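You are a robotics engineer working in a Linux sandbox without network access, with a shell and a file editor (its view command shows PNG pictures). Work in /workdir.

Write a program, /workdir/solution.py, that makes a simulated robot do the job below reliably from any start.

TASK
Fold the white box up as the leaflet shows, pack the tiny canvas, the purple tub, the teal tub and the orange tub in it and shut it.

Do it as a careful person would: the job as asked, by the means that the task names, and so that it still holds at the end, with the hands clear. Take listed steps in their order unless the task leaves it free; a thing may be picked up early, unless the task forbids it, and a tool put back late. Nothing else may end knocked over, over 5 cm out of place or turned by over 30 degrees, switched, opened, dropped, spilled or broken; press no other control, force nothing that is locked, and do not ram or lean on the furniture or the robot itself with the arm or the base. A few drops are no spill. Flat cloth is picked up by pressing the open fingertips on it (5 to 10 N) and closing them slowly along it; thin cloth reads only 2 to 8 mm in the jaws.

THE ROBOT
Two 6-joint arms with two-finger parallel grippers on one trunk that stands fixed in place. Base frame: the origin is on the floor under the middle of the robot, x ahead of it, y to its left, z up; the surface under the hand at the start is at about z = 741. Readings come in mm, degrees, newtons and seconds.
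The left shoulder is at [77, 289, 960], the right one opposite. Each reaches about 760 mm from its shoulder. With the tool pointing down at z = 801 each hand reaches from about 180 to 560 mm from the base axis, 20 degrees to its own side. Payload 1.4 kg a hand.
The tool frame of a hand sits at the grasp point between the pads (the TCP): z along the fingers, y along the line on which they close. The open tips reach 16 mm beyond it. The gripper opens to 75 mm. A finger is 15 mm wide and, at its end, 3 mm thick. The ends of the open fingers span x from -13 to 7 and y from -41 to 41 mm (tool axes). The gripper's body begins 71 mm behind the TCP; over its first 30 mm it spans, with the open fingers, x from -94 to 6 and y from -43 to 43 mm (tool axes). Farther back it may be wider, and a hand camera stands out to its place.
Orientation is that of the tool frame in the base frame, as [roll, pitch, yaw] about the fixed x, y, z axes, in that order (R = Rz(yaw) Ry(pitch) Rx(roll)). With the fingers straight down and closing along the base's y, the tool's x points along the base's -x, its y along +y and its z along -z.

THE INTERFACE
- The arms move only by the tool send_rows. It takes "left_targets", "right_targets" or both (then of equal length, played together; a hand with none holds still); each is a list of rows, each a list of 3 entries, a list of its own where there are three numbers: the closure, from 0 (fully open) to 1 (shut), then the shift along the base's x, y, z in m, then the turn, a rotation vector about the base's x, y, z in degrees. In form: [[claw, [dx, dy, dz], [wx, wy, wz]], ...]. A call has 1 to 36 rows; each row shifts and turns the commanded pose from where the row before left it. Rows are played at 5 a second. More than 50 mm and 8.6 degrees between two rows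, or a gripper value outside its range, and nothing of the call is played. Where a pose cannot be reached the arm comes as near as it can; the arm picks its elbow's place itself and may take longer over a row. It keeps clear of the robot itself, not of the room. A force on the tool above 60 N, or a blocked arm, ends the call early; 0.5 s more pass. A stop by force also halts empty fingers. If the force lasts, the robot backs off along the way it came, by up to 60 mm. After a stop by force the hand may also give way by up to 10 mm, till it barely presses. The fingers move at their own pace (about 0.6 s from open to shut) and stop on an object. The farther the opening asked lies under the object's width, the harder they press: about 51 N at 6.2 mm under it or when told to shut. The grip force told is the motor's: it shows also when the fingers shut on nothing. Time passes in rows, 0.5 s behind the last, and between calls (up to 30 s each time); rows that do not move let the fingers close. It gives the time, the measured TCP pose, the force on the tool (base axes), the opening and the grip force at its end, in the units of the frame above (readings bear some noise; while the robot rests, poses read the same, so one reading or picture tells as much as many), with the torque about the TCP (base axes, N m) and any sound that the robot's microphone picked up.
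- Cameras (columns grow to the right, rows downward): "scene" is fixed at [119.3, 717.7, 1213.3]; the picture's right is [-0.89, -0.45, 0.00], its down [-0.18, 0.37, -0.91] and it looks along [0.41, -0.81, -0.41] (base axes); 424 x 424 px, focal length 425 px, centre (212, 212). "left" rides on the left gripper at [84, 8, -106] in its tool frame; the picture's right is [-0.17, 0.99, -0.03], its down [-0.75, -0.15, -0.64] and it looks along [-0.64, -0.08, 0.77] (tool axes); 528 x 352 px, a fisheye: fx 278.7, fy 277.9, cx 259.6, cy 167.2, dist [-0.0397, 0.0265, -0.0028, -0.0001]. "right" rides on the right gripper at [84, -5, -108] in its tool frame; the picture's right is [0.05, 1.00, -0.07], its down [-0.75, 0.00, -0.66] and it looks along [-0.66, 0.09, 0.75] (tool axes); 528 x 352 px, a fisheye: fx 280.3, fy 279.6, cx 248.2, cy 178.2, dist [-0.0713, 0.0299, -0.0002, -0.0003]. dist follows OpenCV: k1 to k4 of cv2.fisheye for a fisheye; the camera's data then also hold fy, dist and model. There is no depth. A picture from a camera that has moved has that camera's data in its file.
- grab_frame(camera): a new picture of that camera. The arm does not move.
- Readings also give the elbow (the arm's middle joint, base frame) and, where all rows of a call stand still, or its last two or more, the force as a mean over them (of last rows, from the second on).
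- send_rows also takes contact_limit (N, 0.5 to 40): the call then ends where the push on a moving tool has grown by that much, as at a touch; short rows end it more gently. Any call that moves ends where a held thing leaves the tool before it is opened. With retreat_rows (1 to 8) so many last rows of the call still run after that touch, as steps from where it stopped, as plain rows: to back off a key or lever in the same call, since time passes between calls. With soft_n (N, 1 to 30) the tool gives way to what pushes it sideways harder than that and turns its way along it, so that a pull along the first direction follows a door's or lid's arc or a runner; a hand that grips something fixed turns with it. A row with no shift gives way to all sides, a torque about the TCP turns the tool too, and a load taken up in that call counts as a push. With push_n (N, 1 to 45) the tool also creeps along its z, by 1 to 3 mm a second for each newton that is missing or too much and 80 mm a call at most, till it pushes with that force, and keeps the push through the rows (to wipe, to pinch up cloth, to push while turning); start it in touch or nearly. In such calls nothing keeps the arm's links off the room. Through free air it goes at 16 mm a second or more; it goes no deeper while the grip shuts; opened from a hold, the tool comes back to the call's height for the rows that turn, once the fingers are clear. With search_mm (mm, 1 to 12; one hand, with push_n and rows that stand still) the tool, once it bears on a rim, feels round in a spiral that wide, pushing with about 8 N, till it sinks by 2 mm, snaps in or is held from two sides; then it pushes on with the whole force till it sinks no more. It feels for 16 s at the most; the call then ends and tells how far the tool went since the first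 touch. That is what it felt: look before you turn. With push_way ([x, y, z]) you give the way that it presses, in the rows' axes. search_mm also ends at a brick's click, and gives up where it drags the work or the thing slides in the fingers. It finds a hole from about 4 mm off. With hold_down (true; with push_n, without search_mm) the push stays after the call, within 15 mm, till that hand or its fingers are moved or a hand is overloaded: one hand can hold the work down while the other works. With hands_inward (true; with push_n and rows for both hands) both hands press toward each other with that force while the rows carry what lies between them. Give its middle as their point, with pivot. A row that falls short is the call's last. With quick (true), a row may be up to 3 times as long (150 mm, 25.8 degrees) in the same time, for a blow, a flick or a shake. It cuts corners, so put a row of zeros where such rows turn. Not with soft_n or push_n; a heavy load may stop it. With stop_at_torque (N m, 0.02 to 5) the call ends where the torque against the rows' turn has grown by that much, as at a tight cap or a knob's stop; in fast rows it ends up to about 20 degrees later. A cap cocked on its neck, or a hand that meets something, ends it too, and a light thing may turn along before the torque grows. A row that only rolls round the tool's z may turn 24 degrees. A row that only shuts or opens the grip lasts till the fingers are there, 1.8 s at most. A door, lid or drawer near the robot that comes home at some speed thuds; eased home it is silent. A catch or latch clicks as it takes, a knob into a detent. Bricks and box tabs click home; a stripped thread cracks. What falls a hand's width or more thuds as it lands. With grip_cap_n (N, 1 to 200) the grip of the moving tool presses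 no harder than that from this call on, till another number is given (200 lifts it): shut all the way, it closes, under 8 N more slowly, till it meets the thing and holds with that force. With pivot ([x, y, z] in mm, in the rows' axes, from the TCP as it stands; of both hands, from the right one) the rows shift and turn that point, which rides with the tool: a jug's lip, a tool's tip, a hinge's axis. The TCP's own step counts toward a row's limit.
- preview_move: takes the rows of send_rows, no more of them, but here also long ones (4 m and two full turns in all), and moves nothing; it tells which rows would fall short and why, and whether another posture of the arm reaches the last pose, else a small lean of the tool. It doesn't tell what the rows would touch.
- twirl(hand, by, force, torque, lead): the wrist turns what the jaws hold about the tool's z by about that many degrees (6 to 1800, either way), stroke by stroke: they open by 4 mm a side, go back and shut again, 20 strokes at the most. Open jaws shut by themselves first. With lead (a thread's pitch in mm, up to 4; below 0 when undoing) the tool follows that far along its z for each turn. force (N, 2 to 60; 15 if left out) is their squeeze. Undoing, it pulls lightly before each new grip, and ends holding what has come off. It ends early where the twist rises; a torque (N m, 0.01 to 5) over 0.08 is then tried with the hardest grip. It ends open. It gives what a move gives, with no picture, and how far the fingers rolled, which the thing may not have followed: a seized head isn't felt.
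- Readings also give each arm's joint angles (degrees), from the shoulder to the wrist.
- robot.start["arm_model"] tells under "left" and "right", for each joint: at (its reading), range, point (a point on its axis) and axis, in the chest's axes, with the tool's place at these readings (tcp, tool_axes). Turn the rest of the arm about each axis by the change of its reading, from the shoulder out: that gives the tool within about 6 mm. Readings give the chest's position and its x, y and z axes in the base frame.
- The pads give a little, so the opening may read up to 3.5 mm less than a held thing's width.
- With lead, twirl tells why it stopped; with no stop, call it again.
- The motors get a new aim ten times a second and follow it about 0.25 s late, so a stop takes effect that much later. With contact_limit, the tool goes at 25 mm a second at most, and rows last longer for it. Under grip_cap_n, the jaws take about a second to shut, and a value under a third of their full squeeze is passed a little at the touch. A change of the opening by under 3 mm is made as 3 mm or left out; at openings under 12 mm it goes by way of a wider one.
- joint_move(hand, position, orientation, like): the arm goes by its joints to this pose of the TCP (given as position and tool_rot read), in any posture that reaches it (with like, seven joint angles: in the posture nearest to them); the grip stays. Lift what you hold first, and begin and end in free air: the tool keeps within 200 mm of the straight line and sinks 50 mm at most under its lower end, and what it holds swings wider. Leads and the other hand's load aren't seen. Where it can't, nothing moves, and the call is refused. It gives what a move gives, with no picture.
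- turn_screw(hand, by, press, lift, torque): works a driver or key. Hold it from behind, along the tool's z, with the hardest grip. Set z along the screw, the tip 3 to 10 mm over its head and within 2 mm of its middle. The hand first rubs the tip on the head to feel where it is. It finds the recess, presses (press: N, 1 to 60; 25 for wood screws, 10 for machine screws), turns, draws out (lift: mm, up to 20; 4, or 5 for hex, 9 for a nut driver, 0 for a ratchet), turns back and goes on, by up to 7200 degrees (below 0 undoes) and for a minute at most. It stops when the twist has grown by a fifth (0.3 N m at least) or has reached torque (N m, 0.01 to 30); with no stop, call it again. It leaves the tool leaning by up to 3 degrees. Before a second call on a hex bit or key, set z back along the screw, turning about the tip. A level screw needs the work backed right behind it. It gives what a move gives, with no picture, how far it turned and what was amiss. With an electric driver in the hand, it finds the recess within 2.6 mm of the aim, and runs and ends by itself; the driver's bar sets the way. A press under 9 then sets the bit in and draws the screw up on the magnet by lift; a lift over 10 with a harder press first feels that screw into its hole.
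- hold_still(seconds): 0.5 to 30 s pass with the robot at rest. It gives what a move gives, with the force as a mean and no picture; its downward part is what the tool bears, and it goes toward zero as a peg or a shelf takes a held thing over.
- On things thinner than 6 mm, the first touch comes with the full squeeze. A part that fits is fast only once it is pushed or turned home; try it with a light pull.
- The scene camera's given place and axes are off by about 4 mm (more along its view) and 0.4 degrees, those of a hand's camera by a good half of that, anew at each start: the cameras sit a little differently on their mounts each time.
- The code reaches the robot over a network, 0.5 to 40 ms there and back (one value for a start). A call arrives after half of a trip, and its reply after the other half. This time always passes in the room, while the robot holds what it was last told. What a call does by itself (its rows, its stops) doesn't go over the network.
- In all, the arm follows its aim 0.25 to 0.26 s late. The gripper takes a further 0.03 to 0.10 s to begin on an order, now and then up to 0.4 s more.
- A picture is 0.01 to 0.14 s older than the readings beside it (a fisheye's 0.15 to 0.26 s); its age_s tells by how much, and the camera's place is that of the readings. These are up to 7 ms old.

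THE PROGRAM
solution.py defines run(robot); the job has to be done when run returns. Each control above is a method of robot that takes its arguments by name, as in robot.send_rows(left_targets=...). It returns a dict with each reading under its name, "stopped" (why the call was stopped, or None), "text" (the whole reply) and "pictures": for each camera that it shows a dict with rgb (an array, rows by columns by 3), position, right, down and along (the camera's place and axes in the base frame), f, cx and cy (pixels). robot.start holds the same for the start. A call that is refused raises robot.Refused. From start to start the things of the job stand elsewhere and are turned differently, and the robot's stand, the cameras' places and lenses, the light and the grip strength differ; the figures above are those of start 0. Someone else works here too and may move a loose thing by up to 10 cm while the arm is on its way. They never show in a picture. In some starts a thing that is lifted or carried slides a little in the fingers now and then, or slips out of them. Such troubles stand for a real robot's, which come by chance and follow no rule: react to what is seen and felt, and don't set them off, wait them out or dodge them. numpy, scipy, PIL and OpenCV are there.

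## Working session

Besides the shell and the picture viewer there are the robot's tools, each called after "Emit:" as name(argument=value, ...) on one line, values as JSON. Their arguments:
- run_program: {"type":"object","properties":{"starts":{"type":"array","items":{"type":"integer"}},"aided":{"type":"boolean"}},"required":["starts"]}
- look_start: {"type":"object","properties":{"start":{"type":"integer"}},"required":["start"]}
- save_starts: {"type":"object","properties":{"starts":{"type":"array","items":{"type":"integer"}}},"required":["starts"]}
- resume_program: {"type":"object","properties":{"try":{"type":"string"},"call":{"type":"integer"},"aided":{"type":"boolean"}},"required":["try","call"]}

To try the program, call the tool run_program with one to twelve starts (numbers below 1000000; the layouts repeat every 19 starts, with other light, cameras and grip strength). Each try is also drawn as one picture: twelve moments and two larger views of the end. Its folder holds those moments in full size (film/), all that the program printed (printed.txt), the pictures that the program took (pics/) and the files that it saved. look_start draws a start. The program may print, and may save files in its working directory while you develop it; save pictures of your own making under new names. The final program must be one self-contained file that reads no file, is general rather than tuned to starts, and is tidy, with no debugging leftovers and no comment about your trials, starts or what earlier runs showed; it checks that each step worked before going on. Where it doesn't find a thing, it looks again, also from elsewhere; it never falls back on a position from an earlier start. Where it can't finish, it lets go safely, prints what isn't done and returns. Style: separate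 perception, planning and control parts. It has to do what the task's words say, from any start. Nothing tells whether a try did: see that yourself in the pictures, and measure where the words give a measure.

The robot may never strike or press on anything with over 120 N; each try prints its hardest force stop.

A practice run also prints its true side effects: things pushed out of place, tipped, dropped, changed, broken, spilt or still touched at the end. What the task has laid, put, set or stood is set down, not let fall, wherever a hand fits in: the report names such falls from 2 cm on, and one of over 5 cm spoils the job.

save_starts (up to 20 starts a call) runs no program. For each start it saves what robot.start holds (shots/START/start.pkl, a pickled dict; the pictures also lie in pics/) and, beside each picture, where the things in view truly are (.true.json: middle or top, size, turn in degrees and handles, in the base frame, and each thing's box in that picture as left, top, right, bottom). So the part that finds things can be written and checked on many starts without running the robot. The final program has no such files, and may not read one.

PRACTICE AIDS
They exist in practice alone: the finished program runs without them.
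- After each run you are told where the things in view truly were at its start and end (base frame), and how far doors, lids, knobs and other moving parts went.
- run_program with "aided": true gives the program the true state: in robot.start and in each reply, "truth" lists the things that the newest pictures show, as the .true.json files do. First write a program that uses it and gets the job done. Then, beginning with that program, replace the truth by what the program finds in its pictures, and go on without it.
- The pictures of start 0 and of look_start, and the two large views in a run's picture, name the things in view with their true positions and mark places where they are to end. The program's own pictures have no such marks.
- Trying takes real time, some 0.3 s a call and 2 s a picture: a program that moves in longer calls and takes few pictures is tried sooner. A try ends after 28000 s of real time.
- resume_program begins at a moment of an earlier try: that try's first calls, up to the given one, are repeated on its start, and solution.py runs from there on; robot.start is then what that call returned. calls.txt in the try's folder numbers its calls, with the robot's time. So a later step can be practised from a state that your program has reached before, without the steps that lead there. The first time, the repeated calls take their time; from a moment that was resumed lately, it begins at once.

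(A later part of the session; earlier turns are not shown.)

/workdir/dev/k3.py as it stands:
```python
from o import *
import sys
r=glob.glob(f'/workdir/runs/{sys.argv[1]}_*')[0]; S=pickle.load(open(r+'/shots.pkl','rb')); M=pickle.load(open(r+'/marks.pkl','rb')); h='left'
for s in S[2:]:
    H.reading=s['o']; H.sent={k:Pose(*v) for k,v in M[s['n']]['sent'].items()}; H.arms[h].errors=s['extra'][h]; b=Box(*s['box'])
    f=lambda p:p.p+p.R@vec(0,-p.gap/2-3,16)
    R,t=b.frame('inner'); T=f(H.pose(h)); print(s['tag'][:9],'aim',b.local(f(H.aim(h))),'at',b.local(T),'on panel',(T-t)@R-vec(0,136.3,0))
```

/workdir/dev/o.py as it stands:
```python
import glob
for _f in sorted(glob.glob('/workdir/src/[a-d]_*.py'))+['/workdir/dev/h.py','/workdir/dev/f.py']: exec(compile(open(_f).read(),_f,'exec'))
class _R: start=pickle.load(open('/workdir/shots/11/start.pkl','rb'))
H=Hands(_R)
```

```bash
cd /workdir/dev; ./lg | sed 's/ 747\]/]/g; s/^#.*placed[^|]*|//'; python3 k3.py 033 | tail -18 | head -9
```

```text
 [0 #286] top [371 64.6] 3.0 
[1 #292] closed gap 51.0 f 16.2 Fz 19 pin [0.6 0.6] [371.3 65.3] 3.2 |[2 #294] top gap 49.6 f 8.2 Fz 16 pin [4.8 3.1] [371.3 65.3] 3.2 top=6 inner=44 |[3 #296] open gap 75.0 f 0.0 Fz -1 pin [0.3 5.9] [371.3 65.3] 3.2 inner=17 |[4 #297] top [371.3 65.3] 3.2 inner=17 
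[5 #302] top [77 51 59] gap 57.5 f 0.1 Fz 18 pin [7.2 3.3] [372.8 49.8] 2.7 top=2 inner=28 |[6 #304] [371.7 49.2] 2.8 top=1 inner=28 |[7 #306] [371.7 49.2] 2.8 fs=70 ns=77 
#310 t=382 press l aim [2.2 119.8 -10.2] at [-1.6 109.3 1.7] F [0.4 0.3 19.5] gap 0.0 |[8 #311] far back ear [371.7 49.2] 2.8 fs=70 ns=77 
gap 2.7 |[9 #315] top 140 2.2 [-4.2 1.7 4.1] [369.4 47.8] 1.5 fs=90 fbe=138 ns=77 |[10 #319] rest [369.3 47.9] 1.6 fs=78 fbe=75 ns=77 |[11 #320] near back ear [369.3 47.9] 1.6 fs=78 fbe=75 ns=77 
gap 2.0 |[12 #324] top 140 2.0 [1.6 6.1 9.2] [367.8 48.6] 0.9 fs=78 fbe=75 ns=83 nbe=138 |[13 #328] rest [367.8 48.6] 0.9 fs=78 fbe=75 ns=78 nbe=75 |[14 #330] [367.6 48.6] 1.1 top=1 inner=28 ffe=-1 ns=78 
#333 t=422 press r aim [2.5 -190.5 -16.5] at [-2.9 -164.1 3] F [0.2 0.2 21.7] gap 0.0 |[15 #334] far front ear [367.6 48.6] 1.1 top=1 inner=28 ffe=-1 
gap 2.7 |[16 #338] top 130 1.5 [-1.7 -3.8 6.8] [369 49] 0.8 front=2 top=1 fs=92 ffe=129 TILT 2 |[17 #342] rest [369 49.5] 0.8 fs=78 ffe=70 |[18 #343] near front ear [369 49.5] 0.8 fs=78 ffe=70 
gap 1.5 |[19 #347] top 130 1.0 [-0 -2.1 4.5] [367 49.3] 1.3 front=2 top=1 ns=87 nfe=129 TILT 2 |[20 #351] rest [367 49.5] 1.4 front=1 ns=78 nfe=70 |[21 #353] [367 49.5] 1.3 front=1 top=1 inner=28 ns=78 nfe=70 
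#356 t=463 press r aim [-19 -60.4 -16.2] at [-23.8 -36.4 0.7] F [0.3 -0.6 22.8] gap 0.0 |[22 #357] front [367 49.4] 1.3 front=1 top=1 inner=28 fs=78 ffe=70 ns=78 nfe=70 |[23 #361] under [367 49.5] 1.3 front=1 top=1 inner=28 fs=78 ffe=70 ns=78 nfe=70 |[24 #363] (10, 70) [0.2 2.5 0.8] 0.0 [367 49.3] 1.3 front=6 top=11 inner=64 fs=78 ffe=70 ns=78 nfe=70 |[25 #365] (45, 74) [-1.7 2.3 -0.2] 0.0 [367 49.4] 1.3 front=35 top=12 inner=71 fs=77 ffe=70 ns=78 nfe=70 |[26 #367] (80, 74) [-0.7 1.5 1.4] 60.1 [367.1 49.2] 1.3 front=68 top=12 inner=75 fs=71 ffe=86 ns=71 nfe=86 |[27 #369] (80, 95) [-1.1 0.1 4.9] 60.3 [367 49.3] 1.3 front=80 top=11 inner=75 fs=72 ffe=104 ns=72 nfe=104 |[28 #371] (80, 110) [0 -1 10.1] 35.6 [367 49.2] 1.4 front=90 top=8 inner=77 fs=76 ffe=116 ns=76 nfe=116 |[29 #373] (82, 125) [0.6 3.5 19.4] 31.1 [366.9 49.3] 1.4 front=95 top=8 inner=80 fs=82 ffe=121 ns=82 nfe=121 |[30 #375] (85, 140) [1.1 10.7 29.4] 30.1 [366.9 49.4] 1.4 front=94 inner=88 fs=82 ffe=121 ns=82 nfe=120 
ERR (Trouble('jam'), [528, 698, 686])

rest aim [  1.9 117.3  -9.9] at [ -1.6 106.3   2.6] on panel [ -1.6 -25.4  16.9]
 aim [ -1.  106.3  77.6] at [  1.  109.5  79.1] on panel [ 1.  14.6 82.1]
far front aim [ -1.  106.3  77.6] at [  1.2 109.5  78.9] on panel [ 1.2 14.5 82. ]
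top 130 1 aim [66.  53.4 37.2] at [57.5 55.6 39.5] on panel [ 57.5 -50.3  73.8]
rest aim [55.3 65.4 77.3] at [55.6 67.2 77.4] on panel [ 55.6 -22.4 100.9]
near fron aim [55.3 65.4 77.3] at [55.6 67.2 77.4] on panel [ 55.6 -22.4 100.9]
top 130 1 aim [-61.9  54.2  36.5] at [-63.3  54.9  40.2] on panel [-63.3 -50.6  74.7]
rest aim [-50.9  66.5  77.7] at [-50.   67.4  78.4] on panel [-50.  -21.6 101.6]
 aim [-51.1  66.4  77.7] at [-50.1  67.1  78.3] on panel [-50.1 -22.  101.6]
```

```bash
cd /workdir && ls && ls src dev && cat src/a_geom.py src/b_arm.py
```

```text
__pycache__
dev
pics
runs
shots
solution.py
src
start0
v
dev:
CAL.pkl
cal.pkl
calib0.py
cam.py
coll.py
dry.py
dry2.py
e1.py
e2.py
e3.py
e4.py
e5.py
e6.py
e7.py
f.py
fit0.py
g.py
h.py
k1.py
k2.py
k3.py
kin.py
lg
lib.py
mk.sh
model0.py
mx
o.py
off.py
sheet.py
t1.py
t2.py
t3.py
t4.py
t5.py
t6.py
t7.py
t8.py
tb.py
top.py
x1.py
x2.py
x3.py
z.py

src:
a_geom.py
b_arm.py
c_box.py
d_control.py
"""Folds the white mailer box as its leaflet shows, packs three tubs and a canvas into it and shuts it.

The parts, in order: models (arm, box), control, perception, planning, the job's steps.
Lengths are in mm, angles in degrees, forces in N.
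"""
from collections import namedtuple
from itertools import product

import cv2
import numpy as np
from scipy import ndimage
from scipy.optimize import least_squares
from scipy.spatial.transform import Rotation

HANDS = ('left', 'right')
OTHER = {'left': 'right', 'right': 'left'}
Pose = namedtuple('Pose', 'p R gap')


class Trouble(Exception):
    """A step could not be done."""


# ======================================================================================== geometry

def vec(*values):
    return np.array(values, float)


X, Y, Z = np.eye(3)
DOWN = np.diag([-1.0, 1.0, -1.0])


def sin(angle):
    return np.sin(np.radians(angle))


def cos(angle):
    return np.cos(np.radians(angle))


def atan2(y, x):
    return np.degrees(np.arctan2(y, x))


def wrap(angle, period=360.0):
    return (angle + period / 2) % period - period / 2


def norm(v):
    return np.linalg.norm(v, axis=-1)


def unit(v):
    return v / np.maximum(norm(v), 1e-9)[..., None]


def rot_x(angle):
    c, s = cos(angle), sin(angle)
    return np.array([[1, 0, 0], [0, c, -s], [0, s, c]])


def rot_y(angle):
    c, s = cos(angle), sin(angle)
    return np.array([[c, 0, s], [0, 1, 0], [-s, 0, c]])


def rot_z(angle):
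    c, s = cos(angle), sin(angle)
    return np.array([[c, -s, 0], [s, c, 0], [0, 0, 1]])


def rot(turn):
    return cv2.Rodrigues(np.radians(np.asarray(turn, float)))[0]


def turn_of(R):
    return Rotation.from_matrix(R).as_rotvec(degrees=True)


def tool(heading, lean=0.0, toward=None):
    """A downward tool whose fingers' slanted backs face `heading` and whose tips lean `toward` an azimuth."""
    toward = heading if toward is None else toward
    return rot_z(toward) @ rot_y(-lean) @ rot_z(heading - toward) @ DOWN


def segment_distance(a0, a1, b0, b1):
    u, v, w = a1 - a0, b1 - b0, a0 - b0
    uu, vv, uv = (u * u).sum(-1) + 1e-9, (v * v).sum(-1) + 1e-9, (u * v).sum(-1)
    uw, vw = (u * w).sum(-1), (v * w).sum(-1)
    s = np.clip((uv * vw - uw * vv) / (uu * vv - uv * uv + 1e-9), 0, 1)
    t = np.clip((uv * s + vw) / vv, 0, 1)
    s = np.clip((uv * t - uw) / uu, 0, 1)
    return norm(w + u * s[..., None] - v * t[..., None])


# ======================================================================================= arm model

OPEN = 75.0
TIP_REACH = 16.0
FINGER_END = 3.0


class Arm:
    """Kinematics of one arm, with the errors that lie between its motors' readings and its true pose."""

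    UPPER, FORE, DROP = 264.0, vec(245, 0, 60), 74.0
    WRIST_TO_TCP = vec(44, 0, 166.3)
    LIMITS = np.array([[-148, 173], [-88, 118], [22, 175], [-88, 88], [2, 178], [-118, 118]], float)
    STIFFNESS = vec(4.0, 5.0, 3.5, 0.22, 0.21, 0.17)  # N m for each degree that a motor is held off its aim
    # Errors: six joint offsets, shift and tilt of the base, sag of two wrist joints (degrees per N m),
    # three link lengths, shift and turn of the camera on its bracket.
    ERROR_MEAN = np.r_[0, 0.8, np.zeros(8), -0.9, 0.65, 0.85, np.zeros(9)]
    ERROR_SPREAD = np.r_[.7, 1, 1, 1.5, 1.5, 1.5, 6, 3, 4, .4, .4, .2, .3, 1.5, 1.5, 1.5, 2.5, 2.5, 2.5, .4, .4, .4]
    # Capsules (two ends and a radius) in the frames of the fingers, the tool and the links behind it.
    FINGER = [(0, 1.5, 13, 0, 12, -62, 7), (-12, 3, 0, -45, 12, -45, 7), (0, 20, -68, -90, 20, -68, 12)]
    LINKS = [[(-20, 22, -88, -70, 22, -88, 24), (-20, -22, -88, -70, -22, -88, 24),
              (-44, 0, -100, -44, 0, -170, 36), (-10, 0, -131, 94, 0, -119, 16)],
             [(24, 0, -6, 0, 0, -6, 28)],
             [(71, 0, -3, 65, 0, 28, 34), (50, 0, 40, 0, 0, 74, 36)],
             [(11, 0, -2, -192, 0, 85, 48), (-275, 0, 32, -233, 0, 55, 80)]]

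    def __init__(self, hand, chest):
        self.side = 1.0 if hand == 'left' else -1.0
        self.base = vec(*chest) + vec(60, 300 * self.side, 0)
        self.errors = self.ERROR_MEAN.copy()

    def chain(self, q):
        """The TCP, the tool's axes, and each joint's place and axis."""
        R = rot_z(-self.side * q[0])
        shoulder, pitch_axis = self.base + R[:, 0] * 20, R[:, 1]
        R = R @ rot_y(q[1])
        elbow = shoulder + R[:, 2] * self.UPPER
        R = R @ rot_y(q[2] - 90)
        knuckle = elbow + R @ self.FORE
        R = R @ rot_y(q[3] - 90)
        wrist, tilt_axis = knuckle - R[:, 2] * self.DROP, self.side * R[:, 0]
        R = R @ rot_x(self.side * (q[4] - 90))
        roll_axis = self.side * R[:, 2]
        R = R @ rot_z(self.side * q[5]) @ DOWN
        return (wrist + R @ self.WRIST_TO_TCP, R, np.array([self.base, shoulder, elbow, knuckle, wrist, wrist]),
                np.array([-self.side * Z, pitch_axis, pitch_axis, pitch_axis, tilt_axis, roll_axis]))

    def joints(self, p, R):
        """The joint angles for a pose; beyond the arm's length the elbow comes out past its limit."""
        wrist = p - R @ self.WRIST_TO_TCP - self.base
        azimuth = atan2(wrist[1], wrist[0])
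        M = rot_z(-azimuth) @ R @ DOWN
        tilt, pitch, roll = np.degrees(np.arcsin(np.clip(-M[1, 2], -1, 1))), atan2(M[0, 2], M[2, 2]), atan2(M[1, 0], M[1, 1])
        out, up = np.hypot(*wrist[:2]) - 20 + self.DROP * sin(pitch), wrist[2] + self.DROP * cos(pitch)
        fore = norm(self.FORE)
        bend = np.degrees(np.arccos(np.clip((out ** 2 + up ** 2 - self.UPPER ** 2 - fore ** 2) / (2 * self.UPPER * fore), -1, 1)))
        shoulder = atan2(out, up) - atan2(fore * sin(bend), self.UPPER + fore * cos(bend))
        elbow = bend + atan2(self.FORE[2], self.FORE[0])
        return vec(-self.side * azimuth, shoulder, elbow, pitch - shoulder - elbow + 180, 90 + self.side * tilt, self.side * roll)

    def margin(self, p, R):
        """How many degrees the tightest joint has left at a pose."""
        q = self.joints(p, R)
        return float(np.minimum(q - self.LIMITS[:, 0], self.LIMITS[:, 1] - q).min())

    def azimuth(self, p):
        return atan2(p[1] - self.base[1], p[0] - self.base[0])

    def loaded_joints(self, p, R):
        """The joint angles for a pose, and the torques (N m) that the hand's weight puts on the wrist joints."""
        q = self.joints(p, R)
        _, _, at, axes = self.chain(q)
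        masses = [(0.45, (at[3] + at[4]) / 2), (0.4, at[4] + R[:, 2] * 10), (0.7, at[4] + R[:, 2] * 80)]
        levers = [sum(kg * (middle - at[j]) for kg, middle in masses[j - 3:]) for j in (3, 4)]
        return q, 9.81e-3 * vec(*(lever[0] * axis[1] - lever[1] * axis[0] for lever, axis in zip(levers, axes[3:5])))

    def bent(self, q, torques, errors):
        """Where the tool truly is at these joint readings, for a set of errors."""
        q = q + errors[:6]
        q[3:5] += errors[11:13] * torques
        p, R, at, _ = self.chain(q)
        p = p + errors[13:16] @ unit(np.diff(at[1:5], axis=0))
        tilt = rot_x(errors[9]) @ rot_y(errors[10])
        return self.base + errors[6:9] + tilt @ (p - self.base), tilt @ R

    def actual(self, p, R, aim=None):
        """The true pose for a pose that the motors read; their aim tells what else bends the wrist."""
        q, torques = self.loaded_joints(p, R)
        if aim is not None:
            torques = torques + ((q - self.joints(aim.p, aim.R)) * self.STIFFNESS)[3:5]
        return self.bent(q, torques, self.errors)

    def pressing(self, pose, force, point=None, torque=(0, 0, 0)):
        """The aim with which the soft arm, held at a pose, exerts a force at a point (the fingertips if none)."""
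        q = self.joints(*self.nominal(pose.p, pose.R))
        p, R, at, axes = self.chain(q)
        lever = pose.R[:, 2] * TIP_REACH if point is None else point - pose.p
        torques = (axes * (np.cross(p + lever - at, force) / 1000 + torque)).sum(1)
        bent_p, bent_R, _, _ = self.chain(q + torques * (1 / self.STIFFNESS + np.r_[0, 0, 0, self.errors[11:13], 0]))
        return Pose(pose.p + bent_p - p, bent_R @ R.T @ pose.R, pose.gap)

    def nominal(self, p, R, rounds=3):
        """The pose to ask of the motors for a true pose."""
        asked_p, asked_R = p, R
        for _ in range(rounds):
            if self.margin(asked_p, asked_R) < -6:
                break
            true_p, true_R = self.actual(asked_p, asked_R)
            asked_p, asked_R = asked_p + p - true_p, R @ true_R.T @ asked_R
        return asked_p, asked_R

    def capsules(self, pose):
        """The arm's bulk at a pose: first both fingers (six capsules), then the gripper and the links."""
        p, R, gap = pose
        _, _, at, axes = self.chain(self.joints(p, R))
        ahead, fore = self.side * axes[4], unit(at[3] - at[2])
        frames = [(R, p + R[:, 1] * gap / 2), (R * [1, -1, 1], p - R[:, 1] * gap / 2), (R, p),
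                  (np.c_[ahead, np.cross(ahead, R[:, 2]), -R[:, 2]], at[4]),
                  (np.c_[ahead, axes[3], unit(at[3] - at[4])], at[4]),
                  (np.c_[fore, axes[3], np.cross(fore, axes[3])], at[3])]
        parts = [np.array(part, float) for part in [self.FINGER, self.FINGER] + self.LINKS]
        return np.vstack([np.c_[c[:, :3] @ M.T + o, c[:, 3:6] @ M.T + o, c[:, 6]] for c, (M, o) in zip(parts, frames)])

    def own_bulk(self, pose):
        """The arm's capsules as the robot reckons them when it keeps clear of itself."""
        return self.capsules(Pose(*self.nominal(pose.p, pose.R, 1), pose.gap))


def tips_at(point, R, gap):
    """The pose that puts the middle between the fingertips over a point, their lowest corner at its height."""
    corners = np.array([(x, y * (gap / 2 + FINGER_END), TIP_REACH) for x in (-6, 6.5) for y in (-1, 1)]) @ R.T
    return Pose(point - vec(*(R[:2, 2] * TIP_REACH), corners[:, 2].min()), R, gap)


def pad_at(point, R, gap, side):
    """The pose that puts the end of one pad at a point: the pad that lies toward `side` from the other."""
    return Pose(point - R @ vec(0, np.sign(R[:, 1] @ side) * gap / 2, TIP_REACH), R, gap)


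def shifted(pose, shift):
    return pose._replace(p=pose.p + shift)


def turned(pose, pivot, turn):
    M = rot(turn)
    return Pose(pivot + M @ (pose.p - pivot), M @ pose.R, pose.gap)
```

```bash
cd /workdir && cat src/c_box.py src/d_control.py
```

```text
# ======================================================================================= box model

CARD = 1.6
Panel = namedtuple('Panel', 'parent pivot outward outline')


def cut_blank():
    """The panels of the flat blank. Origin: the floor's middle; +y: toward the front wall; +x: the far side."""
    def across(*half):
        return list(half) + [(-x, y) for x, y in reversed(half)]

    table = {
        'floor': (None, (0, 0), (0, 1), across((86, -79.7), (86, 79.7))),
        'front': ('floor', (0, 79.7), (0, 1), across((86, 79.7), (86, 131.7))),
        'top': ('front', (0, 131.7), (0, 1), across((83.4, 131.7), (83.4, 136.3))),
        'inner': ('top', (0, 136.3), (0, 1), across((83.4, 136.3), (81, 186), (66, 186), (64, 188), (31, 188), (29, 186))),
        'back': ('floor', (0, -79.7), (0, -1), across((86, -131.7), (86, -79.7))),
        'lid': ('back', (0, -131.7), (0, -1), across((82.7, -283.8), (82.7, -131.7))),
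        'flap': ('lid', (0, -283.8), (0, -1), across((67.2, -329), (78.8, -283.8))),
    }
    for name, s in (('far', 1), ('near', -1)):
        for part, parent, pivot, outward, outline in (
                ('side', 'floor', (86, 0), (1, 0), [(86, -77), (138, -77), (138, 77), (86, 77)]),
                ('front ear', name + ' side', (112, 77), (0, 1),
                 [(88.3, 77), (136.8, 77), (136.8, 117), (126.3, 136.2), (88.3, 136.2)]),
                ('back ear', name + ' side', (112, -77), (0, -1),
                 [(88.3, -132.6), (127, -132.6), (136.8, -114.3), (136.8, -77), (88.3, -77)]),
                ('wing', 'lid', (82.7, -208), (1, 0),
                 [(82.7, -279.8), (128, -262.3), (128, -185.5), (120, -168.5), (110, -152.7), (95, -139.2), (82.7, -135)])):
            table[f'{name} {part}'] = (parent, (s * pivot[0], pivot[1]), (s * outward[0], outward[1]),
                                       [(s * x, y) for x, y in outline[::s]])
    return {name: Panel(parent, vec(*pivot, CARD / 2), vec(*outward, 0), np.array([(x, y, CARD / 2) for x, y in outline]))
            for name, (parent, pivot, outward, outline) in table.items()}


PANELS = cut_blank()


def sprinkle(outline, spacing=10.0):
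    """Points on and inside a panel's outline."""
    rim = [a + (b - a) * t for a, b in zip(outline, np.roll(outline, -1, 0))
           for t in np.linspace(0, 1, int(norm(b - a) / spacing * 2) + 1, endpoint=False)]
    (x0, y0, z), (x1, y1, _) = outline.min(0), outline.max(0)
    contour = outline[:, :2].astype(np.float32)
    inside = [(x, y, z) for x in np.arange(x0, x1, spacing) for y in np.arange(y0, y1, spacing)
              if cv2.pointPolygonTest(contour, (float(x), float(y)), False) > 0]
    return np.array(rim + inside)


PANEL_POINTS = {name: sprinkle(panel.outline) for name, panel in PANELS.items()}


class Box:
    """Where the box lies and how far each of its creases is folded (0 flat, 90 as in the shut box)."""

    def __init__(self, origin, yaw, angles=None):
        self.origin, self.yaw = vec(*origin), float(yaw)
        self.angles = {**dict.fromkeys(PANELS, 0.0), **(angles or {})}
        self.R = rot_z(self.yaw)

    def folded(self, angles):
        return Box(self.origin, self.yaw, {**self.angles, **angles})

    def moved(self, origin, yaw):
        return Box(origin, yaw, self.angles)

    def at(self, x, y, z):
        return self.origin + self.R @ vec(x, y, z)

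    def local(self, p):
        return (p - self.origin) @ self.R

    def tool(self, heading, lean=0.0, toward=None):
        return self.R @ tool(heading, lean, toward)

    def frame(self, name):
        """The rotation and shift that carry a panel from the flat blank's coordinates to where it is."""
        panel = PANELS[name]
        if panel.parent is None:
            return self.R, self.origin
        R, t = self.frame(panel.parent)
        M = rot(vec(panel.outward[1], -panel.outward[0], 0) * self.angles[name])
        return R @ M, t + R @ (panel.pivot - M @ panel.pivot)

    def on(self, name, flat):
        R, t = self.frame(name)
        return np.asarray(flat, float) @ R.T + t

    def hinge(self, name):
        """A point on a panel's crease, and the axis about which it folds."""
        panel = PANELS[name]
        R, t = self.frame(panel.parent)
        return R @ panel.pivot + t, R @ np.cross(panel.outward, Z)

    def points(self, names=PANELS):
        return np.vstack([self.on(name, PANEL_POINTS[name]) for name in names])


# ========================================================================================= control

def between(start, goal, step, turn=8.0):
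    """Poses on the straight way from one pose to another, the first left out."""
    w = turn_of(goal.R @ start.R.T)
    count = int(max(norm(goal.p - start.p) / step, norm(w) / turn)) + 1
    return [Pose(start.p + (goal.p - start.p) * k / count, rot(w * k / count) @ start.R, goal.gap) for k in range(1, count + 1)]


class Hands:
    """Moves the two hands through true poses and keeps the newest readings."""

    def __init__(self, robot):
        self.robot, self.reading = robot, robot.start
        self.arms = {hand: Arm(hand, robot.start['chest position']) for hand in HANDS}
        self.sent = {hand: self.read(hand) for hand in HANDS}

    def read(self, hand):
        """The pose as the motors tell it."""
        R = Rotation.from_euler('xyz', self.reading[hand + '_tool_rot'], degrees=True).as_matrix()
        return Pose(vec(*self.reading[hand + '_position']), R, self.reading[hand + '_finger_gap'])

    def pose(self, hand):
        p, R, gap = self.read(hand)
        return Pose(*self.arms[hand].actual(p, R, self.sent[hand]), gap)

    def aim(self, hand):
        p, R, gap = self.sent[hand]
        return Pose(*self.arms[hand].actual(p, R), gap)

    def force(self, hand):
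        return vec(*self.reading.get(hand + '_mean force', self.reading[hand + '_contact_force']))

    def move(self, hand, *poses, step=30.0, rest=0, **options):
        """Goes straight from pose to pose, `step` mm a row at most, and then stands for `rest` rows."""
        self.move_both({hand: poses}, step, rest, **options)

    def move_both(self, ways, step=30.0, rest=0, **options):
        rows = {hand: self.motor_poses(hand, poses, step) for hand, poses in ways.items()}
        count = max(len(poses) for poses in rows.values()) + rest
        rows = {hand: poses + poses[-1:] * (count - len(poses)) for hand, poses in rows.items()}
        for first in range(0, count, 36):
            self.send({hand: poses[first:first + 36] for hand, poses in rows.items()}, options)

    def grip(self, hand, gap, rest=1, **options):
        self.send({hand: [self.sent[hand]._replace(gap=gap)] * (1 + rest)}, options)

    def settle(self, hand, goal, within=0.8, most=12.0, axes=(1, 1, 1), tries=3):
        """Asks for more than the goal, by `most` mm at the most, till the soft arm has got there."""
        for _ in range(tries):
            miss = (goal.p - self.pose(hand).p) * axes
            if norm(miss) < within:
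                break
            aim = self.aim(hand)
            extra = (aim.p + miss - goal.p) * axes
            self.move(hand, shifted(aim, miss - extra * max(0.0, 1 - most / max(norm(extra), 1e-6))), rest=1)

    def motor_poses(self, hand, poses, step):
        arm, last, asked = self.arms[hand], self.aim(hand), [self.sent[hand]]
        for goal in poses:
            for pose in between(last, goal, step):
                p, R = arm.nominal(pose.p, pose.R)
                if arm.margin(p, R) < 0.3:
                    raise Trouble(f'the {hand} hand cannot reach {np.round(pose.p)}')
                asked += between(asked[-1], Pose(p, R, pose.gap), 49.0, 8.5)
            last = goal
        return asked[1:]

    def send(self, poses, options):
        targets = {}
        for hand, way in poses.items():
            targets[hand + '_targets'] = [
                [float(np.clip(1 - b.gap / OPEN, 0, 1)), ((b.p - a.p) / 1000).tolist(), turn_of(b.R @ a.R.T).tolist()]
                for a, b in zip([self.sent[hand]] + way, way)]
        try:
            self.reading = self.robot.send_rows(**targets, **options)
        except self.robot.Refused as refusal:
            raise Trouble(f'a move was refused: {refusal}')
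        short = self.reading['stopped'] or ('out of reach' in self.reading['text'] and 'out of reach')
        for hand, way in poses.items():
            self.sent[hand] = self.read(hand)._replace(gap=way[-1].gap) if short else way[-1]
        if short:
            raise Trouble(f'a move ended early: {short}')
```

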